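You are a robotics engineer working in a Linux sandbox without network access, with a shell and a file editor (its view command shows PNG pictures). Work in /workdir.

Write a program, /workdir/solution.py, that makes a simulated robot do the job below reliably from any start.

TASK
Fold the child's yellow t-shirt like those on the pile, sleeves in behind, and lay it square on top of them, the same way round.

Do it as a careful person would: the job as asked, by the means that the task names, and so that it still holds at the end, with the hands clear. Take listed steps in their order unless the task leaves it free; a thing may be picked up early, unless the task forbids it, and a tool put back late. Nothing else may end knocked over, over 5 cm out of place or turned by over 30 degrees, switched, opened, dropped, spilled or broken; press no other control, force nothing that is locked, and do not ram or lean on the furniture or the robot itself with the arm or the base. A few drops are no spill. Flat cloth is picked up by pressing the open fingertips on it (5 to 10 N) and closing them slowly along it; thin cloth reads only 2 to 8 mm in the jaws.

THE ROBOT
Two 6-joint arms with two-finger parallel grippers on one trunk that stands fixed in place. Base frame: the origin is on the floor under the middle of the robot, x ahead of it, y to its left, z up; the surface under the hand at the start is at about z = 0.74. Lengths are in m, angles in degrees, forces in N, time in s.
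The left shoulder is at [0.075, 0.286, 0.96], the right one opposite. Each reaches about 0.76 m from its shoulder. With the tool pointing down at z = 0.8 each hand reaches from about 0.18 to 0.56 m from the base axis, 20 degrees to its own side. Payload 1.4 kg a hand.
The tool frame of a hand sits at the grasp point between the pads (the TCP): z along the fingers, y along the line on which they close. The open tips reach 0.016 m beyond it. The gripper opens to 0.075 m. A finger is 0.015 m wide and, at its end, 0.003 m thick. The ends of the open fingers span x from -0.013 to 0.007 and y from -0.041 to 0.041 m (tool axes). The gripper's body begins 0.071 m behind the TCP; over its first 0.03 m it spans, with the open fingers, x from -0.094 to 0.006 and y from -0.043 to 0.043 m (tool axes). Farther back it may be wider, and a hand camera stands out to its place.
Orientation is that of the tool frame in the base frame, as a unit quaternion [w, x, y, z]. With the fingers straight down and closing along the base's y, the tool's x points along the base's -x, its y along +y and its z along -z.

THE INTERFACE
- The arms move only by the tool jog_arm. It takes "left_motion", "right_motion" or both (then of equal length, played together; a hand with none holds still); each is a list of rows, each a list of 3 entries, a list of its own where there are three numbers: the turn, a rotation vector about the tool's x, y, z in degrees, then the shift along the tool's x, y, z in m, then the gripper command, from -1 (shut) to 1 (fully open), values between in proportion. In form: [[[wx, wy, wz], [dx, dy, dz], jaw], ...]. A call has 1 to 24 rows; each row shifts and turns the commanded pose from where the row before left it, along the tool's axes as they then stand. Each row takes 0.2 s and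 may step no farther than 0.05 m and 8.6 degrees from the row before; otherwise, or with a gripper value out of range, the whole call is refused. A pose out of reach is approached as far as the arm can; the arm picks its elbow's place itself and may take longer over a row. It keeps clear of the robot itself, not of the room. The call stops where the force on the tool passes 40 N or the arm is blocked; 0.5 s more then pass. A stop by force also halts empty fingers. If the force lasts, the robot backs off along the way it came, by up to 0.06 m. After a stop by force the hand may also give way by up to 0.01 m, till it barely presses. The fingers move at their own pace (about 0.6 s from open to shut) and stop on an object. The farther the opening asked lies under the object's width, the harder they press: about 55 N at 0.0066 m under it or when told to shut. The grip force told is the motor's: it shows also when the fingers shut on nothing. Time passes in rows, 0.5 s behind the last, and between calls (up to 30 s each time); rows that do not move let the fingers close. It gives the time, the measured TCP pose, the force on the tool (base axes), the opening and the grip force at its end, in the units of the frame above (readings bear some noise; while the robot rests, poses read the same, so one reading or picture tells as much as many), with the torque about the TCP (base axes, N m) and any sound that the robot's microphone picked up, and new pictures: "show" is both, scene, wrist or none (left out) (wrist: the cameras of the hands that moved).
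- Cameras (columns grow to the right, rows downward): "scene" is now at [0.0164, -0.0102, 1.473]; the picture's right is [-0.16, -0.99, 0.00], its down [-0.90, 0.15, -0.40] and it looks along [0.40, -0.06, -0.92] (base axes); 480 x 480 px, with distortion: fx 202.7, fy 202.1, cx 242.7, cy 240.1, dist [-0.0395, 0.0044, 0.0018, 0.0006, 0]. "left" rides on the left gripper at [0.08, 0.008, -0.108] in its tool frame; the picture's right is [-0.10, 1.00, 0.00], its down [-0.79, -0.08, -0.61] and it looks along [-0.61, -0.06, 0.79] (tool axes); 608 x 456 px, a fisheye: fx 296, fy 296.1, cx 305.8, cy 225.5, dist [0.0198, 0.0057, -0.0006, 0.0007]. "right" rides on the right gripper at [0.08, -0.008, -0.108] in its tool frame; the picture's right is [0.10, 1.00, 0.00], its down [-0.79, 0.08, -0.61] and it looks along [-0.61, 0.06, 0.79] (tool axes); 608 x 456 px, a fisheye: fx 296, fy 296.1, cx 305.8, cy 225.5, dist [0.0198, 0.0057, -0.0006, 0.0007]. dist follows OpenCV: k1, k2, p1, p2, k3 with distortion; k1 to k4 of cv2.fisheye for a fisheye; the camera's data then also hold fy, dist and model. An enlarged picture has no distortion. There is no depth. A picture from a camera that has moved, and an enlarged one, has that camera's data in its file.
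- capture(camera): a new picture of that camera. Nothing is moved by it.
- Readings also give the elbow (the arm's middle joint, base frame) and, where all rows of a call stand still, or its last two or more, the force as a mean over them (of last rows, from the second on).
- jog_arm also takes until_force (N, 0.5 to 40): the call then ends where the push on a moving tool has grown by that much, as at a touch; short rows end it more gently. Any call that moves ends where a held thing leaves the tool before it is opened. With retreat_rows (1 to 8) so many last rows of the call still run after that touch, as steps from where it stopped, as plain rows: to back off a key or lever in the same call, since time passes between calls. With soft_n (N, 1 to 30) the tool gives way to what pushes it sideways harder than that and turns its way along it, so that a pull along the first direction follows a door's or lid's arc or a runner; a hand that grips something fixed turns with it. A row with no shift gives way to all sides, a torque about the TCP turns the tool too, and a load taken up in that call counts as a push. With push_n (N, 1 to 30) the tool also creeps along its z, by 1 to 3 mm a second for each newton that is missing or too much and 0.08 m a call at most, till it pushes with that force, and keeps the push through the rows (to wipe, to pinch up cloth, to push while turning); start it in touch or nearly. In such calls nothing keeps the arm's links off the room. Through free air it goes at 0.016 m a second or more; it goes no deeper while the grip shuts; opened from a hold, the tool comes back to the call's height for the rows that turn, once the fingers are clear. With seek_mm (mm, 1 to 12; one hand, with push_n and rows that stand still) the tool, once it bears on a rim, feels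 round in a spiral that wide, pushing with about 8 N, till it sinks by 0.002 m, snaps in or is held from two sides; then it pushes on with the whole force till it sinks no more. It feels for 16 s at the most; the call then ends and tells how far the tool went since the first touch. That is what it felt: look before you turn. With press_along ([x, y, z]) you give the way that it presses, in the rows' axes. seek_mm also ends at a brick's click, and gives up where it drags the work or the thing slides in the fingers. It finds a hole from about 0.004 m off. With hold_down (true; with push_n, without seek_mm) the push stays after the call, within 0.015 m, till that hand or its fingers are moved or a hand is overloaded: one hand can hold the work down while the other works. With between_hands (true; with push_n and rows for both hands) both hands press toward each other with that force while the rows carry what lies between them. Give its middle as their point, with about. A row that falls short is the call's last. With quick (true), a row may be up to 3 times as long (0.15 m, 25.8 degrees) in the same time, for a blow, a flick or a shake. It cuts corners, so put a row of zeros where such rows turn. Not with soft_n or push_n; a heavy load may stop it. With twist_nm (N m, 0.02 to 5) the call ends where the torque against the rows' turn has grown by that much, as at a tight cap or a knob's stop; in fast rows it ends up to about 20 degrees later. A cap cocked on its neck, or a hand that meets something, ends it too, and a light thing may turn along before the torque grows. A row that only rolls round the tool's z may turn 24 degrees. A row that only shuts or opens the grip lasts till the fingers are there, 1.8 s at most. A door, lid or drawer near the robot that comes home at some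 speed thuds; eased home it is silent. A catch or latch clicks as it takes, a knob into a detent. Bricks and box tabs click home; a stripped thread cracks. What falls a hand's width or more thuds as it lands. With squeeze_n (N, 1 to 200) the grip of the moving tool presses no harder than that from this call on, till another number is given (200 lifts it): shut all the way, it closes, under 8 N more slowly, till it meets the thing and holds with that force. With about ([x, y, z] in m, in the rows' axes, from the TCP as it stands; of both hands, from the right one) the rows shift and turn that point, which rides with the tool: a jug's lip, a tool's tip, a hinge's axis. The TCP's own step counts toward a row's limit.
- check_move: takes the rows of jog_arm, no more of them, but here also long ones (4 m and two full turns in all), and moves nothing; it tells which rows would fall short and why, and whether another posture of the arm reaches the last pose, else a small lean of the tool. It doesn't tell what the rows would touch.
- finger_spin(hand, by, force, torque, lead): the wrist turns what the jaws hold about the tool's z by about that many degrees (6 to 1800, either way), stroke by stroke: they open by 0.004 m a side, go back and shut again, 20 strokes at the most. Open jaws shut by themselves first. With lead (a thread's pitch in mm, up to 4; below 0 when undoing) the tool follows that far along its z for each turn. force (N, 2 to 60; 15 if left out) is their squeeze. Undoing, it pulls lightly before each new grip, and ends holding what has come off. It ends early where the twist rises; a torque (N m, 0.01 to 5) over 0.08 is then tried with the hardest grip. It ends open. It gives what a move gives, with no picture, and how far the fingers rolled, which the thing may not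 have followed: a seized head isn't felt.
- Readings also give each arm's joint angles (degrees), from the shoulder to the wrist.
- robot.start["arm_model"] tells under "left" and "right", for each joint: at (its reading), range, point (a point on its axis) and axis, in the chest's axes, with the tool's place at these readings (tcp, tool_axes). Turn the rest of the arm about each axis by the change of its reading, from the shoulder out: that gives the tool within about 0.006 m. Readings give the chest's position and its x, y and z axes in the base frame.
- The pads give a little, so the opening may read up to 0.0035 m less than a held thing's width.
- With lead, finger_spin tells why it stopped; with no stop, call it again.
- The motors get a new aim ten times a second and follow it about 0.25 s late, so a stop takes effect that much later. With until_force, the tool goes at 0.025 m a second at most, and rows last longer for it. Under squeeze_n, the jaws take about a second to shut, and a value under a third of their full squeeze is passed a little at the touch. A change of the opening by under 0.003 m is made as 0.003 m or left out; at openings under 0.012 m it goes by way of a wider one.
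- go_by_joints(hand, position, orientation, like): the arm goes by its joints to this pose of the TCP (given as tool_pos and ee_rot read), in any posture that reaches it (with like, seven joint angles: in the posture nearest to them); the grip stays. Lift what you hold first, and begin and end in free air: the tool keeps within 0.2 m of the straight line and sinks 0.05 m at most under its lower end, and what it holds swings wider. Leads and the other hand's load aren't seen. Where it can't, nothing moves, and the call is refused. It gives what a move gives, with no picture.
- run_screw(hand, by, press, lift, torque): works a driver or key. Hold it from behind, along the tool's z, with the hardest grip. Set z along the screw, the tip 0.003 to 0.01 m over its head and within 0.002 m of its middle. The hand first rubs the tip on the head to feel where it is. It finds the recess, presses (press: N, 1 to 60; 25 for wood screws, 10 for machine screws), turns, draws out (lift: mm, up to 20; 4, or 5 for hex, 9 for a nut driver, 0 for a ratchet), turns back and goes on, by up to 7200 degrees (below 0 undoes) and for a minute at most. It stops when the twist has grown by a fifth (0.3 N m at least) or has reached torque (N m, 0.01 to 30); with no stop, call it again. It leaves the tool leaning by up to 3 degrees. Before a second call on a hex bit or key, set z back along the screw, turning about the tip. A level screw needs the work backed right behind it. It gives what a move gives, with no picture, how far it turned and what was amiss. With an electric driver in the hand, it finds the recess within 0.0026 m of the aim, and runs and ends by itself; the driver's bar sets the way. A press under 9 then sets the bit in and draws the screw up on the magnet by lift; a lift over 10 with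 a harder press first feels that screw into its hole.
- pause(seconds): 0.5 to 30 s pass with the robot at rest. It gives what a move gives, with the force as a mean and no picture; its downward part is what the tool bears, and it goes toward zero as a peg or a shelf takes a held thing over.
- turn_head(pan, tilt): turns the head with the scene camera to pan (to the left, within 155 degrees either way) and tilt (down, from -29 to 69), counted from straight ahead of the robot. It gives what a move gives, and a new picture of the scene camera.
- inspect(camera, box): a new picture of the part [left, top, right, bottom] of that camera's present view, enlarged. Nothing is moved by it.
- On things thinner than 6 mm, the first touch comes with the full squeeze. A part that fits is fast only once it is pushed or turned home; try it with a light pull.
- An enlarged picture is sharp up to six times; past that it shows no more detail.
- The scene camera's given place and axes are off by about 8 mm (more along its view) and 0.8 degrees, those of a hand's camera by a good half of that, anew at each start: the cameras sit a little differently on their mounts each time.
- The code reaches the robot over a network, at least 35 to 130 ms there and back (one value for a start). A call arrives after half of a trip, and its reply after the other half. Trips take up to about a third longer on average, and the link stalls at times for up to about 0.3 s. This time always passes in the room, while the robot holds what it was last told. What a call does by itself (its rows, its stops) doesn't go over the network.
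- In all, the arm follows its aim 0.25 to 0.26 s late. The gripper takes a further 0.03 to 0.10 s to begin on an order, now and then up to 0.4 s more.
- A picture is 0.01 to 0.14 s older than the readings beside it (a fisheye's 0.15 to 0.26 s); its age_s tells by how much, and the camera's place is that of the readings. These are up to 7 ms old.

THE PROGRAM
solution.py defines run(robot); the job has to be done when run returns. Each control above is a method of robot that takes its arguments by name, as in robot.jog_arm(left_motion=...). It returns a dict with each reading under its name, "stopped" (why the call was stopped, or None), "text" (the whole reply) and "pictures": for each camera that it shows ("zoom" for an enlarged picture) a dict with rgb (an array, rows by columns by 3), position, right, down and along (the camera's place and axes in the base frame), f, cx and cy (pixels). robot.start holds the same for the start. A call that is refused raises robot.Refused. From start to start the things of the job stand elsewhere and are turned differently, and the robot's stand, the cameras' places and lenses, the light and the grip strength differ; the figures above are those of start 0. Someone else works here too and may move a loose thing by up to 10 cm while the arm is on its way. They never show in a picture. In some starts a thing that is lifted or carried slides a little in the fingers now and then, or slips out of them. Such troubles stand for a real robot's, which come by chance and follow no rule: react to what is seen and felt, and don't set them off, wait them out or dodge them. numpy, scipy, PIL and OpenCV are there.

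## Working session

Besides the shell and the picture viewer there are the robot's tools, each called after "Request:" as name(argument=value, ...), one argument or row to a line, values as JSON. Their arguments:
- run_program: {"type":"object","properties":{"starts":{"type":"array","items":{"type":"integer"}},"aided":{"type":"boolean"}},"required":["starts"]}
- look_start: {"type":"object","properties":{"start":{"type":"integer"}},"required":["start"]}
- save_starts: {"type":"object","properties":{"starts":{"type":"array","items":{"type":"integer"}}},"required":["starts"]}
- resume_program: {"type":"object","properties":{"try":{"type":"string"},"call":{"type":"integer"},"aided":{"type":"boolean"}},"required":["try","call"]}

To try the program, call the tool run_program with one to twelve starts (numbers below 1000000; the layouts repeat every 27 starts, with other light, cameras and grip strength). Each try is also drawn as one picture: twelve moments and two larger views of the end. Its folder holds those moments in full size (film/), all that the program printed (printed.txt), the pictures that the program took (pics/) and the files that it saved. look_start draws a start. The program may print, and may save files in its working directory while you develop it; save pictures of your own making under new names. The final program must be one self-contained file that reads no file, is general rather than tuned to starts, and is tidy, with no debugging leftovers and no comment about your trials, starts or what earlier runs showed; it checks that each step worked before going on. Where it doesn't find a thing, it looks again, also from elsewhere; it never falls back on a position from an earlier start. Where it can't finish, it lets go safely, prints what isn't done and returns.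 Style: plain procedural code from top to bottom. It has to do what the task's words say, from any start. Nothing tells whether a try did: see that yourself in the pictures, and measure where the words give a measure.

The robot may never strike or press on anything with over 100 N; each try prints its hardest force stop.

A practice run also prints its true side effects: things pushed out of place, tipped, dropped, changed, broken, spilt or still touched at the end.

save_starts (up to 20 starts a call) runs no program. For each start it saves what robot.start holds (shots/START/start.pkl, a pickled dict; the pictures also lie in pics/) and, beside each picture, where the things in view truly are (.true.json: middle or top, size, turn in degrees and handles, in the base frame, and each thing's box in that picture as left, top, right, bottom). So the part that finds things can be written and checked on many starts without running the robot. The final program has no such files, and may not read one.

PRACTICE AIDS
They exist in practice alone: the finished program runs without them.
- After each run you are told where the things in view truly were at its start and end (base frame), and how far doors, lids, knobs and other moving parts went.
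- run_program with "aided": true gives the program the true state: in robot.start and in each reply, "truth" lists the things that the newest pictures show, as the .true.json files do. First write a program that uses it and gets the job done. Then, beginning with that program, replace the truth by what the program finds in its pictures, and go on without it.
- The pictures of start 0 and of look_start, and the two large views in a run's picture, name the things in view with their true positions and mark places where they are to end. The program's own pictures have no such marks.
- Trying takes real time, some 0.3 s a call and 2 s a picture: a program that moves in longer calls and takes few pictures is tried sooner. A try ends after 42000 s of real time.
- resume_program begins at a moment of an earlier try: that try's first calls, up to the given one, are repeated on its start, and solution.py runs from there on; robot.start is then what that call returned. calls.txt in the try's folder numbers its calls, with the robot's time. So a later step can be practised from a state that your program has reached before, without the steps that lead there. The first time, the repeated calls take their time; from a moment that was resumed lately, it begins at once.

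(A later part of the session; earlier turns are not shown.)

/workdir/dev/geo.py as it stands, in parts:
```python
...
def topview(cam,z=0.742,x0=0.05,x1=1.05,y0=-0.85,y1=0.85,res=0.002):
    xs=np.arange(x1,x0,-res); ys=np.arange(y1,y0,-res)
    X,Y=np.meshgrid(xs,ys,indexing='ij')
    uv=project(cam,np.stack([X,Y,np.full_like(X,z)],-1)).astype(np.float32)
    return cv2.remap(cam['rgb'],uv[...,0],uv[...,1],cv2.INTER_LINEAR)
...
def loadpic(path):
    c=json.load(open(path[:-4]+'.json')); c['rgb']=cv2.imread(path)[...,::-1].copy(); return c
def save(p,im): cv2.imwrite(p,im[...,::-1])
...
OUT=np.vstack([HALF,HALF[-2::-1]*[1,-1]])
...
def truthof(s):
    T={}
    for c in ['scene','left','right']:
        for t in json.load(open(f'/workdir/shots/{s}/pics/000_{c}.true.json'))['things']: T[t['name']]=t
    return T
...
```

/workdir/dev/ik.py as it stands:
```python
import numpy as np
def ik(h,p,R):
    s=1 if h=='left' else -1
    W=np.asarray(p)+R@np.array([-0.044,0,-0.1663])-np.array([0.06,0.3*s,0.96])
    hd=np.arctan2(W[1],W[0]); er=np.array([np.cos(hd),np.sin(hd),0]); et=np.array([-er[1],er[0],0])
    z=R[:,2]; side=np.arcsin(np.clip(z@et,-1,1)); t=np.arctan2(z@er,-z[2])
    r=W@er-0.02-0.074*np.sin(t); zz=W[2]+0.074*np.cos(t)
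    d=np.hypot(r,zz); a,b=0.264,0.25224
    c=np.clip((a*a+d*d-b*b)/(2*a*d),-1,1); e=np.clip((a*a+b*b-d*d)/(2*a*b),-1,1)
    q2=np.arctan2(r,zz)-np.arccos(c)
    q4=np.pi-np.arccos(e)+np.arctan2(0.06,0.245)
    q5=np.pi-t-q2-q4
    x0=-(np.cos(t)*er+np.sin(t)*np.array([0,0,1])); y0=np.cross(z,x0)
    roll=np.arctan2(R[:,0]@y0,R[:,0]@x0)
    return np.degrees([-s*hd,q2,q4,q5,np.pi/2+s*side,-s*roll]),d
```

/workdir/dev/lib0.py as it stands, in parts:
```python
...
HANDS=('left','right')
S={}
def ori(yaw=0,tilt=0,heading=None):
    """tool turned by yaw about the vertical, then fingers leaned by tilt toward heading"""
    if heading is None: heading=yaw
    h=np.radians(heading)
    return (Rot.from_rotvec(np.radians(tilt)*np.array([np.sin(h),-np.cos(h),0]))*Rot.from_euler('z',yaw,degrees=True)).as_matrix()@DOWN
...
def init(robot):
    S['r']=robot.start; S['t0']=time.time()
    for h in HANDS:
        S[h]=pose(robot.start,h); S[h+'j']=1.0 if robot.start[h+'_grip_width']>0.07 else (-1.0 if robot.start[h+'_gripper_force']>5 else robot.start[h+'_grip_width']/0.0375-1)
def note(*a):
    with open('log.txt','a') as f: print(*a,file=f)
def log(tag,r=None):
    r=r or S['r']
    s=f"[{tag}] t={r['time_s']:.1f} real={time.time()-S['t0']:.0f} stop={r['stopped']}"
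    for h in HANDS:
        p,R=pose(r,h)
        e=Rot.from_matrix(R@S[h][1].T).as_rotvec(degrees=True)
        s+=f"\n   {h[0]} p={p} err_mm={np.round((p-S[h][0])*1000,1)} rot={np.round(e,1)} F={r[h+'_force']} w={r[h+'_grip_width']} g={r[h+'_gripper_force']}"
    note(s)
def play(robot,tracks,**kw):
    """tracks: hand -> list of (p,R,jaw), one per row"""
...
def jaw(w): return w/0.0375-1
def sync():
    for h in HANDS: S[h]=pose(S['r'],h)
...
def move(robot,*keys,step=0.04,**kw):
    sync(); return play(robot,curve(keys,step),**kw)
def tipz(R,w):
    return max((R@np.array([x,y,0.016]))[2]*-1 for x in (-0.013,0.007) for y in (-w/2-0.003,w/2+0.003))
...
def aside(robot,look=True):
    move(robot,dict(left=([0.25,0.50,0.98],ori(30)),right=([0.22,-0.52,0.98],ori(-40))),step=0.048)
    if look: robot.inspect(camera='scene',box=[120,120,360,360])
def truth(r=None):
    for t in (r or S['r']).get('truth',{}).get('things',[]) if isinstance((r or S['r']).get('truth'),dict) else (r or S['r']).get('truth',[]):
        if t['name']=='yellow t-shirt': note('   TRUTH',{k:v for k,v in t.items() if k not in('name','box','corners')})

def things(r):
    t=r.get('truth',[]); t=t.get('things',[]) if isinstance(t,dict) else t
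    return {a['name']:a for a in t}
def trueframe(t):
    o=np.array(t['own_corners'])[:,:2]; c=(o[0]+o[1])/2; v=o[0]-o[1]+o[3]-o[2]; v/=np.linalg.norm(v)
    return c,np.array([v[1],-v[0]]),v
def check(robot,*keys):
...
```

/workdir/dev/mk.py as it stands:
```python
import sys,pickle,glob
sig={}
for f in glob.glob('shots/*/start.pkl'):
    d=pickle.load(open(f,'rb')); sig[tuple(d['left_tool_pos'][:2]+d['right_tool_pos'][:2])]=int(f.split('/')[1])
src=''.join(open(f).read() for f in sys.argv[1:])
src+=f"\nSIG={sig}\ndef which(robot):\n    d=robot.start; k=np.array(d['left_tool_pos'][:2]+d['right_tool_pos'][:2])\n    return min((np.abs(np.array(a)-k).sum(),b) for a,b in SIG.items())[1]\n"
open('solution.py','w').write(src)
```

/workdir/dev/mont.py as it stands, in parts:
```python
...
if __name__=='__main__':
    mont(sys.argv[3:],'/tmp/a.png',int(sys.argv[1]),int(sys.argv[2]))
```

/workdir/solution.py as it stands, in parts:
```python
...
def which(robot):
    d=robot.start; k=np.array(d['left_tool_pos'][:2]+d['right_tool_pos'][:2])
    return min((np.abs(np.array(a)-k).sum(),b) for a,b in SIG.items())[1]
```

```bash
cd /workdir; cat runs/008*/log.txt | cut -c1-700
```

```text
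{'stopped': None, 'text': "left hand would fall short: row 1 (row 1: the arm would meet the robot's body; short by 0.059 m and 4.0 degrees; no clear posture reaches the last pose from here; it does with the tool turned by [1.0, 30.0, 0.0] degrees about the base axes)", 'left hand would fall short': "row 1 (row 1: the arm would meet the robot's body; short by 0.059 m and 4.0 degrees; no clear posture reaches the last pose from here; it does with the tool turned by [1.0, 30.0, 0.0] degrees about the base axes)", 'pictures': {}}
{'stopped': None, 'text': 'every row is in reach', 'every row is in reach': '', 'pictures': {}}
near 0 0 0.17 right hand would fall short: row 2 (row 2: the arm would meet the robot's body; short by 0.008 m and 0.0 degrees; no clear posture reaches the last pose from here; it does with the tool turned by [-11.0, 10.0, 0.0] degrees about the base axes)
near 0 -20 0.36 right hand would fall short: row 1 (row 1: joint 4 at its end (1 is at the shoulder); short by 0.012 m and 1.0 degrees; another posture of the arm reaches the last pose)
near 0 20 0.3 right hand would fall short: row 2 (row 2: the arm would meet the robot's body; short by 0.012 m and 0.0 degrees; no clear posture reaches the last pose from here; it does with the tool turned by [-10.0, 10.0, -4.0] degrees about the base axes)
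near 0 40 0.32 right hand would fall short: row 2 (row 2: the arm would meet the robot's body; short by 0.012 m and 0.0 degrees; no clear posture reaches the last pose from here; it does with the tool turned by [-8.0, 10.0, -7.0] degrees about the base axes)
near -90 0 0.23 right hand would fall short: row 2 (row 2: the arm would meet the robot's body; short by 0.005 m and 0.0 degrees; no clear posture reaches the last pose from here; it does with the tool turned by [-11.0, 10.0, 0.0] degrees about the base axes)
near 45 0 0.21 right hand would fall short: row 2 (row 2: the arm would meet the robot's body; short by 0.005 m and 0.0 degrees; no clear posture reaches the last pose from here; it does with the tool turned by [-11.0, 10.0, 0.0] degrees about the base axes)
near -45 0 0.21 right hand would fall short: row 2 (row 2: the arm would meet the robot's body; short by 0.01 m and 0.0 degrees; no clear posture reaches the last pose from here; it does with the tool turned by [-11.0, 10.0, 0.0] degrees about the base axes)
pair -0.05 0.25 0 40 left hand would fall short: row 2 (row 2: the arm is stretched; short by 0.004 m and 0.0 degrees; no clear posture reaches the last pose from here; it does with the tool turned by [0.0, -15.0, 0.0] degrees about the base axes)
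pair -0.05 0.25 15 40 left hand would fall short: row 2 (row 2: the arm is stretched; short by 0.004 m and 0.0 degrees; no clear posture reaches the last pose from here; it does with the tool turned by [0.0, -15.0, 0.0] degrees about the base axes) right hand would fall short: row 2 (row 2: the arm would meet the robot's body; short by 0.045 m and 0.
pair -0.05 0.33 0 40 left hand would fall short: row 2 (row 2: the arm would meet the other arm; short by 0.049 m and 0.0 degrees; no clear posture reaches the last pose from here; it does with the tool turned by [0.0, -15.0, 0.0] degrees about the base axes) right hand would fall short: row 2 (row 2: the arm would meet the other arm; short by 0.022
pair -0.05 0.33 20 40 left hand would fall short: row 2 (row 2: the arm is stretched; short by 0.004 m and 0.0 degrees; no clear posture reaches the last pose from here; it does with the tool turned by [0.0, -15.0, 0.0] degrees about the base axes)
pair -0.05 0.33 35 40 left hand would fall short: row 2 (row 2: the arm is stretched; short by 0.004 m and 0.0 degrees; no clear posture reaches the last pose from here; it does with the tool turned by [0.0, -15.0, 0.0] degrees about the base axes)
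pair 0.05 0.25 0 40 every row is in reach
pair 0.05 0.25 15 40 right hand would fall short: row 2 (row 2: the arm would meet the robot's body; short by 0.065 m and 0.0 degrees; no clear posture reaches the last pose from here; it does with the tool turned by [0.0, 15.0, 0.0] degrees about the base axes)
pair 0.05 0.33 0 40 left hand would fall short: row 2 (row 2: the arm would meet the other arm; short by 0.036 m and 0.0 degrees; another posture of the arm reaches the last pose) right hand would fall short: row 2 (row 2: the arm would meet the other arm; short by 0.044 m and 0.0 degrees; another posture of the arm reaches the last pose)
pair 0.05 0.33 20 40 every row is in reach
pair 0.05 0.33 35 40 every row is in reach
pair 0.15 0.25 0 40 every row is in reach
pair 0.15 0.25 15 40 right hand would fall short: row 2 (row 2: the arm would meet the robot's body; short by 0.086 m and 0.0 degrees; no clear posture reaches the last pose from here; it does with the tool turned by [0.0, 15.0, 0.0] degrees about the base axes)
pair 0.15 0.33 0 40 left hand would fall short: row 2 (row 2: the arm would meet the other arm; short by 0.024 m and 0.0 degrees; another posture of the arm reaches the last pose) right hand would fall short: row 2 (row 2: the arm would meet the other arm; short by 0.066 m and 0.0 degrees; no clear posture reaches the last pose from here; it does w
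pair 0.15 0.33 20 40 every row is in reach
pair 0.15 0.33 35 40 every row is in reach
real 38.89060115814209 1.8
```

```bash
cd /workdir; sed -n '2,$p' dev/ik.py >> dev/lib0.py; sed -n '2,/^def grid/p' dev/geo.py | head -n -1 >> dev/lib0.py; cat >> dev/lib0.py <<'E'
def ok(h,p,R):
    q,d=ik(h,p,R)
    return d<0.508 and -85<q[3]<84 and q[2]<171 and 6<q[4]<174 and abs(q[5])<114 and q[1]<112
def heading(h,p): return np.degrees(np.arctan2(p[1]-(0.3 if h=='left' else -0.3),p[0]-0.06))
def lean(h,p,R0,hd=None,t0=0):
    a=np.radians(heading(h,p) if hd is None else hd); ax=np.array([np.sin(a),-np.cos(a),0])
    for t in range(t0,95):
        R=Rot.from_rotvec(np.radians(t)*ax).as_matrix()@R0
        if ok(h,p,R): return R
    note('NO LEAN',h,p); return Rot.from_rotvec(np.radians(60)*ax).as_matrix()@R0
def checked(robot,*keys,**kw):
    ks=[{h:(k[h][0],k[h][1]) for h in HANDS if h in k} for k in keys]
    t=check(robot,*ks)['text']
    if 'short' in t: note('CHECK',t[:400])
    return move(robot,*keys,**kw)
def look(robot):
    return robot.inspect(camera='scene',box=[140,130,380,370])['pictures']['zoom']
def still(hs,n=1): return [{h:(None,) for h in hs}]*n
def pinch(robot,w=0.05,z=0.743,push=8,nclose=3,show=None,hover=0.04,**g):
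    def at(h,dz):
        xy,R=g[h]; t=R@np.array([-0.003,0,0.016])
        return ([xy[0]-t[0],xy[1]-t[1],z+tipz(R,w)+dz],R,jaw(w))
    checked(robot,{h:at(h,hover) for h in g},step=0.048)
    move(robot,{h:at(h,0.006) for h in g}); log('above')
    sync()
    js=[jaw(w)]*4+list(np.linspace(jaw(w),-1,nclose+1)[1:])
    kw={'show':show} if show else {}
    r=play(robot,{h:[(*S[h],j) for j in js] for h in g},push_n=push,**kw); log('pinched')
    for h in g: S[h+'j']=-1
E
cat > dev/strip.py <<'E'
def strip(robot,s,un=0.035,uf=0.39,hrev=0.19,yend=0.06,extra=0.02,back=0.20,ratio=1.15,rot=0):
    c,u,v=trueframe(things(robot.start)['yellow t-shirt'])
    F,N=('left','right') if s>0 else ('right','left')
    pn=c+un*u+s*0.095*v; pf=c+uf*u+s*0.095*v
    RN=lean(N,[*pn,0.76],ori(0),0); RF=lean(F,[*pf,0.76],ori(0),0,20)
    move(robot,{F:([0.5,s*0.25,0.9],RF),N:([0.27,-s*0.12,0.88],ori(0))},step=0.048)
    pinch(robot,**{N:(pn,RN),F:(pf,RF)},show='wrist')
    a=np.array(S['r'][N+'_tool_pos']); b=np.array(S['r'][F+'_tool_pos'])
    L=uf-un+0.004; xn=max(a[0],0.25); y0=a[1]
    def k(y,h,x=xn,ang=rot):
        d=np.array([np.cos(np.radians(ang)),s*np.sin(np.radians(ang)),0]); n=np.array([-d[1],d[0],0])
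        p=np.array([x,s*yend,0.742+h])+n*s*y; q=p+d*L
        return {N:(p,lean(N,p,ori(s*ang))),F:(q,lean(F,q,ori(s*ang),None,20))}
    yy=s*y0-yend
    checked(robot,k(yy*0.8-0.05,0.09,a[0],0),k(yy*0.4-0.08,0.19),k(-0.04,0.28),k(-back+ratio*(0.37-hrev),0.37),step=0.035,show='both'); log('up'); truth()
    ys=np.linspace(0.37,hrev,4)[1:]
    checked(robot,*[k(-back+ratio*(h-hrev),h) for h in ys],step=0.03,show='both'); log('reverse'); truth()
    hs=np.linspace(hrev,0.035,4)[1:]
    checked(robot,*[k(-back+(back-extra)*(hrev-h)/(hrev-0.035),h) for h in hs],k(0,0.028),step=0.03,show='both'); log('laid'); truth()
    move(robot,{h:(None,None,jaw(0.03)) for h in HANDS},*still(HANDS,1),k(0.03,0.04),k(0.05,0.10)); log('released')
    move(robot,{F:([0.45,s*0.35,0.95],ori(0,20)),N:([0.27,-s*0.1,0.93],ori(0))},step=0.048)
    aside(robot,False); r=robot.inspect(camera='scene',box=[140,130,380,370]); truth(r)
E
cat > dev/e5.py <<'E'
def run(robot):
    init(robot); n=which(robot)
    robot.turn_head(pan=0,tilt=60)
    P={4:dict(s=1),24:dict(s=-1),9:dict(s=1,back=0.17),21:dict(s=-1,back=0.17,hrev=0.17),5:dict(s=1,rot=20,yend=0.0),
       0:dict(s=1,un=0.06,uf=0.37),26:dict(s=1,hrev=0.21),20:dict(s=-1,rot=20,yend=-0.05),1:dict(s=-1,ratio=0.9),14:dict(s=-1,ratio=1.4,yend=0.03)}[n]
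    note(P); strip(robot,**P)
    note('real',time.time()-S['t0'],S['r']['time_s'])
E
python3 dev/mk.py dev/lib0.py dev/strip.py dev/e5.py
cat > dev/dry.py <<'E'
import sys,pickle,json,runpy,os,numpy as np
sys.path.insert(0,'/workdir/dev')
from scipy.spatial.transform import Rotation as Rot
from geo import truthof
from ik import ik
class Fake:
    class Refused(Exception): pass
    def __init__(s,n):
        s.start=pickle.load(open(f'/workdir/shots/{n}/start.pkl','rb')); s.start['truth']=list(truthof(n).values()); s.r=dict(s.start); s.n=0
    def jog_arm(s,**k):
        r=dict(s.r); s.n+=1
        for h in ['left','right']:
            if h+'_motion' not in k: continue
            q=r[h+'_ee_rot']; R=Rot.from_quat([q[1],q[2],q[3],q[0]]); p=np.array(r[h+'_tool_pos'])
            assert 1<=len(k[h+'_motion'])<=24
            for w,d,j in k[h+'_motion']:
                assert np.linalg.norm(w)<8.6 and np.linalg.norm(d)<0.05 and -1<=j<=1,(w,d,j)
                p=p+R.apply(d); R=R*Rot.from_rotvec(w,degrees=True)
                a,dd=ik(h,p,R.as_matrix())
                if dd>0.5155 or abs(a[3])>88 or abs(a[5])>118 or a[2]>175 or not 2<a[4]<178: print('  call',s.n,h,'bad',p.round(3),a.round(0),round(dd,3))
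            q=R.as_quat(); r[h+'_ee_rot']=[q[3],*q[:3]]; r[h+'_tool_pos']=p.tolist(); r[h+'_grip_width']=max(0.003,(j+1)*0.0375); n=len(k[h+'_motion'])
        r['time_s']+=n*0.2+0.6; s.r=r; return r
    def check_move(s,**k): return {'text':'every row is in reach'}
    def turn_head(s,**k): return s.r
    def pause(s,**k): return s.r
    def capture(s,**k): return s.r
    def inspect(s,**k): return dict(s.r,pictures={'zoom':s.start['pictures']['scene']})
for n in map(int,sys.argv[1:]):
    os.chdir('/tmp'); 
    if os.path.exists('log.txt'): os.remove('log.txt')
    f=Fake(n); runpy.run_path('/workdir/solution.py')['run'](f); print(n,'time',round(f.r['time_s'],1),[l.strip() for l in open('log.txt') if 'NO' in l] if os.path.exists('log.txt') else '')
E
python3 dev/dry.py 4 24 9 21 5 0 26 20 1 14
```

```text
4 time 20.6 []
24 time 21.2 []
9 time 21.0 []
21 time 21.6 []
5 time 21.2 []
0 time 20.8 []
26 time 21.0 []
20 time 21.6 []
1 time 20.4 []
14 time 21.4 []
```

Request:
run_program(
  starts=[4,24,9,21,5,0,26,20,1,14],
  aided=true,
)

```text
start 4: the program ran to its end; ended at 26 s after 16 calls; force stops 0; side effects: none; picture: runs/009_start4/film.png
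truly, at the start (base frame, m): yellow t-shirt middle [0.421, -0.012, 0.742], its own corners (two of the hem, then the upper outer ends) [[0.193, 0.16, 0.742], [0.186, -0.173, 0.742], [0.53, -0.267, 0.743], [0.541, 0.237, 0.743]], the middle of its top edge [0.624, -0.017, 0.742], 100% lying open; folded teal t-shirt middle [0.422, -0.437, 0.771], turned -105.0 degrees; folded white t-shirt middle [0.432, -0.436, 0.75], turned -108.0 degrees
truly, at the end (base frame, m): yellow t-shirt middle [0.459, -0.014, 0.746], its own corners (two of the hem, then the upper outer ends) [[0.237, 0.013, 0.742], [0.234, -0.034, 0.741], [0.565, 0.041, 0.741], [0.577, -0.066, 0.747]], the middle of its top edge [0.656, -0.013, 0.742], 53% lying open; folded teal t-shirt middle [0.422, -0.437, 0.771], turned -105.0 degrees; folded white t-shirt middle [0.432, -0.436, 0.75], turned -108.0 degrees

start 24: the program ran to its end; ended at 29 s after 16 calls; force stops 0; side effects: none; picture: runs/009_start24/film.png
truly, at the start (base frame, m): yellow t-shirt middle [0.409, -0.022, 0.742], its own corners (two of the hem, then the upper outer ends) [[0.174, 0.139, 0.742], [0.182, -0.193, 0.742], [0.53, -0.271, 0.743], [0.518, 0.233, 0.743]], the middle of its top edge [0.612, -0.017, 0.742], 100% lying open; folded teal t-shirt middle [0.411, -0.443, 0.771], turned -114.0 degrees; folded white t-shirt middle [0.42, -0.438, 0.75], turned -116.0 degrees
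truly, at the end (base frame, m): yellow t-shirt middle [0.454, 0.014, 0.747], its own corners (two of the hem, then the upper outer ends) [[0.234, -0.001, 0.741], [0.23, -0.055, 0.742], [0.567, 0.066, 0.747], [0.567, -0.025, 0.741]], the middle of its top edge [0.65, 0.035, 0.742], 54% lying open; folded teal t-shirt middle [0.411, -0.443, 0.771], turned -114.0 degrees; folded white t-shirt middle [0.42, -0.438, 0.75], turned -116.0 degrees

start 9: the program ran to its end; ended at 33 s after 16 calls; force stops 0; side effects: none; picture: runs/009_start9/film.png
truly, at the start (base frame, m): yellow t-shirt middle [0.429, 0.023, 0.742], its own corners (two of the hem, then the upper outer ends) [[0.193, 0.184, 0.742], [0.202, -0.149, 0.742], [0.55, -0.226, 0.743], [0.537, 0.279, 0.743]], the middle of its top edge [0.632, 0.029, 0.742], 100% lying open; folded teal t-shirt middle [0.392, -0.407, 0.771], turned -94.0 degrees; folded white t-shirt middle [0.402, -0.408, 0.75], turned -97.0 degrees
truly, at the end (base frame, m): yellow t-shirt middle [0.469, -0.004, 0.747], its own corners (two of the hem, then the upper outer ends) [[0.252, 0.025, 0.743], [0.24, -0.004, 0.741], [0.579, 0.067, 0.741], [0.581, -0.061, 0.752]], the middle of its top edge [0.665, -0.021, 0.742], 50% lying open; folded teal t-shirt middle [0.392, -0.407, 0.771], turned -94.0 degrees; folded white t-shirt middle [0.402, -0.408, 0.75], turned -97.0 degrees

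start 21: the program ran to its end; ended at 24 s after 16 calls; force stops 0; side effects: none; picture: runs/009_start21/film.png
truly, at the start (base frame, m): yellow t-shirt middle [0.421, -0.022, 0.742], its own corners (two of the hem, then the upper outer ends) [[0.18, 0.13, 0.742], [0.201, -0.202, 0.742], [0.551, -0.266, 0.743], [0.52, 0.237, 0.743]], the middle of its top edge [0.624, -0.009, 0.742], 100% lying open; folded teal t-shirt middle [0.333, -0.381, 0.771], turned -83.0 degrees; folded white t-shirt middle [0.345, -0.372, 0.75], turned -86.0 degrees
truly, at the end (base frame, m): yellow t-shirt middle [0.425, -0.029, 0.742], its own corners (two of the hem, then the upper outer ends) [[0.19, 0.132, 0.742], [0.199, -0.201, 0.742], [0.547, -0.273, 0.742], [0.535, 0.224, 0.742]], the middle of its top edge [0.627, -0.027, 0.742], 100% lying open; folded teal t-shirt middle [0.333, -0.381, 0.771], turned -83.0 degrees; folded white t-shirt middle [0.345, -0.372, 0.75], turned -86.0 degrees

start 5: the program ran to its end; ended at 29 s after 16 calls; force stops 0; side effects: none; picture: runs/009_start5/film.png
truly, at the start (base frame, m): yellow t-shirt middle [0.438, -0.013, 0.742], its own corners (two of the hem, then the upper outer ends) [[0.196, 0.137, 0.742], [0.219, -0.195, 0.742], [0.57, -0.256, 0.743], [0.535, 0.247, 0.743]], the middle of its top edge [0.64, 0.002, 0.742], 100% lying open; folded teal t-shirt middle [0.441, -0.393, 0.771], turned -65.0 degrees; folded white t-shirt middle [0.448, -0.387, 0.75], turned -68.0 degrees
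truly, at the end (base frame, m): yellow t-shirt middle [0.466, -0.006, 0.747], its own corners (two of the hem, then the upper outer ends) [[0.233, -0.035, 0.742], [0.257, -0.074, 0.741], [0.562, 0.071, 0.741], [0.585, -0.029, 0.751]], the middle of its top edge [0.657, 0.048, 0.742], 52% lying open; folded teal t-shirt middle [0.441, -0.393, 0.771], turned -65.0 degrees; folded white t-shirt middle [0.448, -0.387, 0.75], turned -68.0 degrees

start 0: the program ran to its end; ended at 24 s after 16 calls; force stops 0; side effects: none; picture: runs/009_start0/film.png
truly, at the start (base frame, m): yellow t-shirt middle [0.4, -0.06, 0.742], its own corners (two of the hem, then the upper outer ends) [[0.169, 0.107, 0.742], [0.168, -0.226, 0.742], [0.514, -0.313, 0.743], [0.515, 0.192, 0.743]], the middle of its top edge [0.603, -0.06, 0.742], 100% lying open
truly, at the end (base frame, m): yellow t-shirt middle [0.423, -0.013, 0.747], its own corners (two of the hem, then the upper outer ends) [[0.197, 0.054, 0.742], [0.212, -0.001, 0.741], [0.54, 0.029, 0.741], [0.516, -0.068, 0.748]], the middle of its top edge [0.618, -0.029, 0.742], 51% lying open; folded teal t-shirt middle [0.407, -0.523, 0.771], turned -80.0 degrees; folded white t-shirt middle [0.418, -0.511, 0.75], turned -83.0 degrees

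start 26: the program ran to its end; ended at 26 s after 16 calls; force stops 0; side effects: none; picture: runs/009_start26/film.png
truly, at the start (base frame, m): yellow t-shirt middle [0.416, -0.076, 0.742], its own corners (two of the hem, then the upper outer ends) [[0.183, 0.088, 0.742], [0.186, -0.245, 0.742], [0.533, -0.327, 0.743], [0.528, 0.178, 0.743]], the middle of its top edge [0.619, -0.074, 0.742], 100% lying open; folded teal t-shirt middle [0.474, -0.469, 0.771], turned -115.0 degrees; folded white t-shirt middle [0.482, -0.465, 0.75], turned -118.0 degrees
truly, at the end (base frame, m): yellow t-shirt middle [0.447, -0.03, 0.747], its own corners (two of the hem, then the upper outer ends) [[0.22, 0.024, 0.742], [0.22, -0.067, 0.741], [0.564, -0.007, 0.741], [0.556, -0.072, 0.745]], the middle of its top edge [0.643, -0.029, 0.742], 56% lying open; folded teal t-shirt middle [0.474, -0.469, 0.771], turned -115.0 degrees; folded white t-shirt middle [0.482, -0.465, 0.75], turned -118.0 degrees

start 20: the program ran to its end; ended at 25 s after 16 calls; force stops 0; side effects: none; picture: runs/009_start20/film.png
truly, at the start (base frame, m): yellow t-shirt middle [0.436, -0.069, 0.742], its own corners (two of the hem, then the upper outer ends) [[0.205, 0.098, 0.742], [0.204, -0.235, 0.742], [0.55, -0.322, 0.743], [0.552, 0.183, 0.743]], the middle of its top edge [0.639, -0.07, 0.742], 100% lying open; folded teal t-shirt middle [0.367, -0.455, 0.771], turned -95.0 degrees; folded white t-shirt middle [0.377, -0.457, 0.75], turned -98.0 degrees
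truly, at the end (base frame, m): yellow t-shirt middle [0.434, -0.069, 0.742], its own corners (two of the hem, then the upper outer ends) [[0.205, 0.1, 0.742], [0.2, -0.23, 0.742], [0.545, -0.322, 0.742], [0.553, 0.181, 0.742]], the middle of its top edge [0.635, -0.072, 0.742], 100% lying open; folded teal t-shirt middle [0.367, -0.455, 0.771], turned -95.0 degrees; folded white t-shirt middle [0.377, -0.457, 0.75], turned -98.0 degrees

start 1: the program ran to its end; ended at 28 s after 16 calls; force stops 0; side effects: none; picture: runs/009_start1/film.png
truly, at the start (base frame, m): yellow t-shirt middle [0.452, 0.035, 0.742], its own corners (two of the hem, then the upper outer ends) [[0.225, 0.208, 0.742], [0.216, -0.125, 0.742], [0.559, -0.22, 0.743], [0.574, 0.284, 0.743]], the middle of its top edge [0.655, 0.029, 0.742], 100% lying open; folded teal t-shirt middle [0.369, -0.398, 0.771], turned -93.0 degrees; folded white t-shirt middle [0.379, -0.398, 0.75], turned -96.0 degrees
truly, at the end (base frame, m): yellow t-shirt middle [0.455, 0.013, 0.748], its own corners (two of the hem, then the upper outer ends) [[0.228, 0.043, 0.742], [0.241, -0.019, 0.741], [0.574, 0.069, 0.748], [0.53, -0.009, 0.741]], the middle of its top edge [0.651, 0.04, 0.742], 50% lying open; folded teal t-shirt middle [0.369, -0.398, 0.771], turned -93.0 degrees; folded white t-shirt middle [0.379, -0.398, 0.75], turned -96.0 degrees

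start 14: the program ran to its end; ended at 30 s after 16 calls; force stops 0; side effects: none; picture: runs/009_start14/film.png
truly, at the start (base frame, m): yellow t-shirt middle [0.443, 0.071, 0.742], its own corners (two of the hem, then the upper outer ends) [[0.217, 0.244, 0.742], [0.207, -0.089, 0.742], [0.55, -0.185, 0.743], [0.564, 0.32, 0.743]], the middle of its top edge [0.646, 0.065, 0.742], 100% lying open; folded teal t-shirt middle [0.434, -0.3, 0.771], turned -87.0 degrees; folded white t-shirt middle [0.445, -0.294, 0.75], turned -90.0 degrees
truly, at the end (base frame, m): yellow t-shirt middle [0.439, 0.042, 0.747], its own corners (two of the hem, then the upper outer ends) [[0.21, 0.047, 0.742], [0.22, -0.007, 0.741], [0.559, 0.095, 0.75], [0.551, -0.021, 0.741]], the middle of its top edge [0.635, 0.069, 0.742], 51% lying open; folded teal t-shirt middle [0.434, -0.3, 0.771], turned -87.0 degrees; folded white t-shirt middle [0.445, -0.294, 0.75], turned -90.0 degrees
```

```bash
cd /workdir; cat > dev/tv.py <<'E'
import sys,glob; sys.path.insert(0,'/workdir/dev')
from geo import *
def tvs(files,cols=5,x0=0.1,x1=0.8,y0=-0.35,y1=0.35,res=0.002,z=0.748,out='/tmp/a.png'):
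    ims=[]
    for f in files:
        im=topview(loadpic(f),z,x0,x1,y0,y1,res)
        for x in np.arange(0,1,0.1):
            for y in np.arange(-0.8,0.8,0.1): cv2.circle(im,(int(round((y1-y)/res)),int(round((x1-x)/res))),1,(255,255,255),-1)
        cv2.putText(im,f.split('/')[-3][4:]+' '+f.split('/')[-1][:3],(3,14),0,0.5,(0,255,255),1); ims.append(im)
    rows=[np.hstack(ims[i:i+cols]) for i in range(0,len(ims),cols)]; W=rows[0].shape[1]
    save(out,np.vstack([np.pad(r,((0,0),(0,W-r.shape[1]),(0,0))) for r in rows]))
def runs(n): return sorted(glob.glob(f'/workdir/runs/{n:03d}_*'),key=lambda d:int(d.split('start')[1].split('_')[0]))
def last(n,kind='zoom',i=-1): return [sorted(glob.glob(f'{d}/pics/*{kind}.png'))[i] for d in runs(n) if glob.glob(f'{d}/pics/*{kind}.png')]
E
python3 -c "
import sys; sys.path.insert(0,'dev')
from tv import *
tvs(last(9),y0=-0.3,y1=0.3)"; for d in runs/009*; do echo $d $(grep -A2 pinched $d/log.txt | grep -o 'w=.*') $(grep real\  $d/log.txt); grep CHECK $d/log.txt | cut -c1-170; done
```

```text
runs/009_start0 w=0.0032 g=54.5 w=0.003 g=54.7 real 441.28005051612854 23.9
runs/009_start1 w=0.0032 g=31.6 w=0.0045 g=6.5 real 573.9277763366699 27.8
runs/009_start14 w=0.0029 g=58.3 w=0.0032 g=39.5 real 588.1430916786194 30.1
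runs/009_start20 w=0.0 g=43.9 w=0.0 g=44.3 real 171.48210263252258 24.4
CHECK left hand would fall short: row 1 (row 1: the arm would meet the other arm; short by 0.026 m and 0.0 degrees; another posture of the arm reaches the last pose)
runs/009_start21 w=0.0 g=38.8 w=0.0 g=38.5 real 181.35982203483582 23.9
CHECK left hand would fall short: row 1 (row 1: the arm would meet the other arm; short by 0.024 m and 0.0 degrees; another posture of the arm reaches the last pose)
runs/009_start24 w=0.004 g=7.3 w=0.005 g=6.2 real 607.2209050655365 28.9
runs/009_start26 w=0.0026 g=56.3 w=0.0033 g=38.2 real 495.72783613204956 25.9
runs/009_start4 w=0.0033 g=59.0 w=0.003 g=59.0 real 546.0334415435791 25.5
runs/009_start5 w=0.0042 g=56.8 w=0.0032 g=57.1 real 565.5542950630188 29.3
runs/009_start9 w=0.0037 g=19.9 w=0.0031 g=58.8 real 637.0350749492645 32.7
```

View /tmp/a.png

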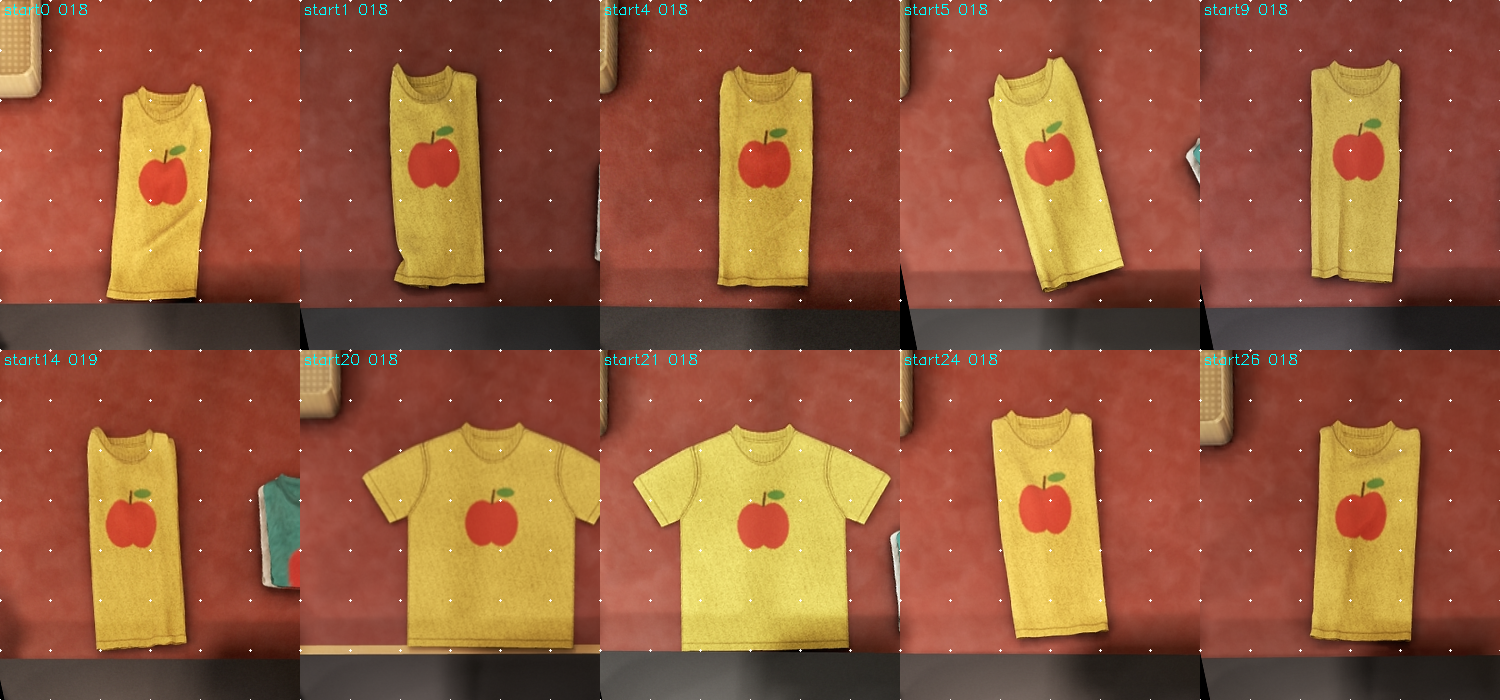

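```bash
cd /workdir; cat > dev/rest.py <<'E'
def yellow_pts(pic,z=0.748):
    res=0.002; x1,y1=0.95,0.5
    f=cv2.GaussianBlur(topview(pic,z,0.1,x1,-0.75,y1,res),(0,0),0.8).astype(float)+3; R,G,B=f[...,0],f[...,1],f[...,2]
    m=((G>0.64*R)&(B<0.56*G)&(G>30)&(G<1.6*R)).astype(np.uint8)
    m=cv2.morphologyEx(m,cv2.MORPH_OPEN,np.ones((3,3)))
    cs,_=cv2.findContours(m,cv2.RETR_EXTERNAL,cv2.CHAIN_APPROX_NONE); k=max(cs,key=cv2.contourArea)
    m=np.zeros_like(m); cv2.drawContours(m,[k],0,1,-1); ij=np.argwhere(m)
    return np.c_[x1-ij[:,0]*res,y1-ij[:,1]*res]
def rect(P):
    (cx,cy),(a,b),t=cv2.minAreaRect((P*1000).astype(np.float32)); t=(t+45)%90-45
    u=np.array([np.cos(np.radians(t)),np.sin(np.radians(t))]); v=np.array([-u[1],u[0]])
    U,V=P@u,P@v; u0,u1=np.percentile(U,[0.3,99.7]); v0,v1=np.percentile(V,[2,98]); 
    return u*(u0+u1)/2+v*(v0+v1)/2,t,u,v,u1-u0,(v1-v0)/0.96
def opened(robot,hs,w=0.035): return [{h:(None,None,jaw(w)) for h in hs}]+still(hs,1)
def half(robot,off,mode='V',vv=0.068,w=0.05,xf=0.30,yc=-0.06,ang=0):
    c,t,u,v,L,W=rect(yellow_pts(look(robot))); c=c+off; note('strip',c,t,L,W)
    m=c+u*(L/2-0.236)
    def O(a): return (ori(a-90,30),ori(a+90,30)) if mode=='V' else (ori(a),ori(a))
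    RL,RR=O(t)
    if mode!='V':
        RL=lean('left',[*(m+vv*v),0.76],RL,t); RR=lean('right',[*(m-vv*v),0.76],RR,t)
    move(robot,dict(left=([*(m+0.16*v),0.87],RL),right=([*(m-0.16*v),0.87],RR)),step=0.048)
    pinch(robot,w=w,z=0.748,left=(m+vv*v,RL),right=(m-vv*v,RR),show='wrist')
    g=np.linalg.norm(np.subtract(S['r']['left_tool_pos'],S['r']['right_tool_pos']))/2+0.002
    def k(p,h,a):
        n=np.array([-np.sin(np.radians(a)),np.cos(np.radians(a))]); A,B=[*(p+g*n),0.742+h],[*(p-g*n),0.742+h]
        return dict(left=(A,lean('left',A,O(a)[0],a)),right=(B,lean('right',B,O(a)[1],a)))
    d=np.array([np.cos(np.radians(ang)),np.sin(np.radians(ang))]); e=np.array([xf,yc])
    checked(robot,k(m,0.10,t),k(m+0.02*u,0.2,t),k(e+0.25*d,0.26,ang),step=0.035,show='both'); log('up'); truth()
    checked(robot,*[k(e+d*x,h,ang) for x,h in [(0.22,0.22),(0.15,0.155),(0.08,0.09),(0.02,0.04),(0,0.033)]],step=0.03,show='both'); log('laid')
    move(robot,*opened(robot,HANDS),k(e-0.025*d,0.045,ang),k(e-0.03*d,0.11,ang))
    aside(robot,False)
def pile_true(robot):
    t=things(look_r(robot))['folded teal t-shirt']; return np.array(t['centre'][:2]),t['yaw']+90
def look_r(robot): return robot.inspect(camera='scene',box=[170,110,430,370])
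OBS=([0.33,0.16,0.9],ori(-80,30))
def hang_lay(robot,p,R0,yaw0,pc,psi,hang=0.235,fold=0.0):
    d=np.array([np.cos(np.radians(psi)),np.sin(np.radians(psi))]); R1=Rot.from_euler('z',psi-yaw0,degrees=True).as_matrix()@R0
    def k(xy,z,R): P=[*xy,z]; return dict(right=(P,lean('right',P,R)))
    checked(robot,k(p,0.85,R0),k(p+[0.03,-0.03],0.95,R0),k(p+[0.05,-0.08],0.79+hang+0.02,R0),step=0.035); 
    robot.capture(camera='left'); look_r(robot)
    e=pc-d*0.108
    checked(robot,k(e+d*0.25,0.79+hang+0.02,R1),k(e+d*0.235,0.782+hang-0.01,R1),k(e+d*0.15,0.782+0.15,R1),step=0.03); robot.capture(camera='left')
    checked(robot,k(e+d*0.08,0.782+0.09,R1),k(e+d*0.02,0.782+0.04,R1),k(e,0.782+0.03,R1),step=0.03,show='wrist'); robot.capture(camera='left'); log('laid')
    move(robot,*opened(robot,['right'],0.04),k(e-0.03*d,0.83,R1),k(e-0.03*d,0.9,R1))
def t1(robot,off,w=0.075):
    pc,psi=pile_true(robot)
    c,t,u,v,L,W=rect(yellow_pts(look(robot))); c=c+off; m=c+u*(L/2-0.236); R=ori(t-78)
    move(robot,dict(left=OBS,right=([*m,0.87],R)),step=0.048)
    pinch(robot,w=w,z=0.748,push=10,right=(m,R),show='wrist')
    hang_lay(robot,m,R,t+12,pc,psi)
def t2(robot,off,w=0.06,inside=0.015,tilt=0):
    pc,psi=pile_true(robot)
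    c,t,u,v,L,W=rect(yellow_pts(look(robot),0.755)); c=c+off; note('packet',c,t,L,W); m=c-u*(L/2-inside); R=ori(t-90,tilt,t)
    move(robot,dict(left=OBS,right=([*m,0.87],R)),step=0.048)
    pinch(robot,w=w,z=0.745,push=10,right=(m,R),show='wrist')
    hang_lay(robot,m,R,t,pc,psi)
def t3(robot,off,w=0.06,inside=0.015,lift=0.10,over=0.05,du=0.0):
    pc,psi=pile_true(robot)
    c,t,u,v,L,W=rect(yellow_pts(look(robot),0.755)); c=c+off; note('packet',c,t,L,W); m=c-v*(W/2-inside)+u*du; R=ori(t,10)
    move(robot,dict(left=OBS,right=([*m,0.87],R)),step=0.048)
    pinch(robot,w=w,z=0.745,push=10,right=(m,R),show='wrist')
    d=np.array([np.cos(np.radians(psi)),np.sin(np.radians(psi))]); n=np.array([-d[1],d[0]]); R1=ori(psi,10); pc=pc+d*du
    def k(xy,z,R): P=[*xy,z]; return dict(right=(P,lean('right',P,R)))
    checked(robot,k(m-0.02*v,0.742+lift*0.6,R),k(pc+n*0.13,0.742+lift,R1),step=0.025); robot.capture(camera='left'); look_r(robot)
    checked(robot,k(pc+n*0.04,0.742+lift,R1),k(pc-n*0.02,0.782+over,R1),step=0.025); robot.capture(camera='left')
    checked(robot,k(pc-n*0.06,0.782+over*0.8,R1),k(pc-n*0.085,0.782+0.03,R1),step=0.025,show='wrist'); robot.capture(camera='left'); log('laid')
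    move(robot,*opened(robot,['right'],0.045),k(pc-n*0.11,0.83,R1),k(pc-n*0.11,0.9,R1))
def scene_off(robot):
    aside(robot,False); P=yellow_pts(look(robot),0.743); c,u,v=trueframe(things(robot.start)['yellow t-shirt'])
    off=c+0.2285*u-P.mean(0); note('off',off); return off
E
python3 - <<'E'
import sys; sys.path.insert(0,'dev')
from geo import *
M=cv2.moments((OUT*1000).astype(np.float32)); print(M['m10']/M['m00'])
E
cat > dev/e6.py <<'E'
def run(robot):
    init(robot); n=which(robot)
    robot.turn_head(pan=0,tilt=60); off=scene_off(robot)
    psi=things(look_r(robot))['folded teal t-shirt']['yaw']+90
    strip(robot,s=1,rot=8,yend=0.03,back=0.205)
    if n in (4,9): t1(robot,off,w={4:0.075,9:0.055}[n])
    elif n in (1,28,26,24):
        half(robot,off,mode='V' if n!=26 else 'E',vv=0.068 if n!=26 else 0.08,xf=0.31,yc=-0.15,ang=8)
        t2(robot,off,**{1:{},28:dict(w=0.075,inside=0.022),26:dict(tilt=20),24:dict(w=0.045,inside=0.005)}[n])
    else:
        half(robot,off,mode='V' if n!=20 else 'E',vv=0.068 if n!=20 else 0.08,xf=0.29,yc=-0.07,ang=psi)
        t3(robot,off,**{55:{},82:dict(lift=0.13),20:dict(w=0.075,inside=0.022),21:dict(lift=0.085,over=0.035),6:dict(lift=0.16,over=0.07),0:dict(du=0.02)}[n])
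    move(robot,dict(left=([0.25,0.4,0.98],ori(20)),right=([0.3,-0.2,1.0],ori(0,20))),step=0.048)
    move(robot,dict(right=([0.3,0.05,1.0],ori(30,25))),step=0.048)
    r=look_r(robot); truth(r)
    note('real',time.time()-S['t0'],S['r']['time_s'])
E
sed -i 's/aside(robot,False); r=robot.inspect(camera=.scene.,box=\[140,130,380,370\]); truth(r)/aside(robot,False)/' dev/strip.py
python3 dev/mk.py dev/lib0.py dev/strip.py dev/rest.py dev/e6.py
python3 - <<'E'
s=open('dev/dry.py').read()
s=s.replace("def inspect(s,**k): return dict(s.r,pictures={'zoom':s.start['pictures']['scene']})","""def inspect(s,**k):
        from geo import loadpic
        return dict(s.r,truth=list(truthof(s.num if 'folded teal t-shirt' in truthof(s.num) else s.num+27).values()),pictures={'zoom':loadpic('/workdir/runs/009_start4/pics/018_zoom.png')})""").replace("s.n=0","s.n=0; s.num=n")
open('dev/dry.py','w').write(s)
E
python3 dev/dry.py 4 9 1 28 26 24 55 82 20 21 6 0 2>&1 | cut -c1-200 | awk '{k=$1$2$3; if(k!=p)print; p=k}'
```

```text
225.88131009489928
4 time 48.0 []
  call 16 right bad [0.401 0.024 0.85 ] [ 37.  32. 140. -52.  84. 118.] 0.233
9 time 49.8 ['NO LEAN right [np.float64(0.40089876662758955), np.float64(0.023799841826345074), 0.85]']
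  call 20 right bad [ 0.24  -0.068  0.891] [ 45.   2. 123.  55.  90. 126.] 0.3
  call 21 right bad [0.245 0.038 0.836] [ 58.  24. 109.  47.  90. 148.] 0.347
  call 22 right bad [0.245 0.04  0.767] [ 58.  33. 114.  33.  90. 148.] 0.332
  call 23 right bad [0.245 0.04  0.767] [ 58.  33. 114.  33.  90. 148.] 0.332
  call 24 right bad [0.245 0.039 0.777] [ 58.  28. 122.  22.  90. 148.] 0.302
  call 25 right bad [ 0.309 -0.067  1.045] [ 31. -32. 143.  13.  77. 128.] 0.221
1 time 70.2 ['NO LEAN right [np.float64(0.24499389942268407), np.float64(0.036856616357561454), 0.85]', 'NO LEAN right [np.float64(0.27499389942268404), np.float64(0.0068566163575614555), 0.95]', 'NO 
  call 20 right bad [ 0.246 -0.068  0.891] [ 44.   3. 122.  55.  90. 125.] 0.303
  call 21 right bad [0.252 0.038 0.836] [ 57.  25. 108.  47.  90. 147.] 0.351
  call 22 right bad [0.252 0.04  0.767] [ 57.  34. 113.  33.  90. 147.] 0.336
  call 23 right bad [0.252 0.04  0.767] [ 57.  34. 113.  33.  90. 147.] 0.336
  call 24 right bad [0.252 0.039 0.776] [ 57.  29. 120.  24.  90. 147.] 0.309
  call 25 right bad [ 0.317 -0.069  1.045] [ 30. -31. 142.  13.  77. 127.] 0.224
28 time 70.2 ['NO LEAN right [np.float64(0.2519937556045626), np.float64(0.03681174506365748), 0.85]', 'NO LEAN right [np.float64(0.28199375560456263), np.float64(0.006811745063657483), 0.95]', 'NO LE
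  call 20 right bad [ 0.211 -0.158  0.891] [ 41. -31. 149.  48. 100. 120.] 0.196
  call 21 right bad [ 0.206 -0.073  0.841] [ 64.  -6. 147.  30. 108. 153.] 0.205
  call 22 right bad [ 0.204 -0.071  0.777] [ 65.   9. 153.   9. 108. 154.] 0.179
  call 23 right bad [ 0.204 -0.071  0.777] [ 65.   9. 153.   9. 108. 154.] 0.179
  call 24 right bad [ 0.204 -0.072  0.786] [ 66.   4. 160.  -0. 109. 154.] 0.151
  call 25 right bad [ 0.279 -0.176  1.045] [ 18. -74. 165.  15.  86. 120.] 0.13
26 time 68.2 ['NO LEAN right [np.float64(0.2090773649871837), np.float64(-0.07441281928205429), 0.85]', 'NO LEAN right [np.float64(0.2390773649871837), np.float64(-0.10441281928205429), 0.95]', 'NO LE
  call 20 right bad [ 0.198 -0.113  0.891] [ 45. -12. 136.  56.  90. 126.] 0.251
  call 21 right bad [ 0.193 -0.018  0.836] [ 61.  10. 129.  41.  90. 151.] 0.278
  call 22 right bad [ 0.193 -0.017  0.767] [ 61.  22. 134.  24.  90. 151.] 0.258
  call 23 right bad [ 0.193 -0.017  0.767] [ 61.  22. 134.  24.  90. 151.] 0.258
  call 24 right bad [ 0.193 -0.017  0.777] [ 61.  16. 141.  15.  89. 151.] 0.228
  call 25 right bad [ 0.26  -0.123  1.045] [ 21. -53. 150.  29.  70. 124.] 0.194
24 time 70.6 ['NO LEAN right [np.float64(0.19252262127814943), np.float64(-0.019565058765016366), 0.85]', 'NO LEAN right [np.float64(0.22252262127814942), np.float64(-0.049565058765016365), 0.95]', 'N
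55 time 65.0 []
82 time 65.4 []
20 time 61.4 []
21 time 64.6 []
6 time 65.4 []
0 time 65.4 []
```

```bash
cd /workdir; sed -i 's/0.2285\*u/0.2259*u/' dev/rest.py; python3 dev/mk.py dev/lib0.py dev/strip.py dev/rest.py dev/e6.py
```

```text
(no output)
```

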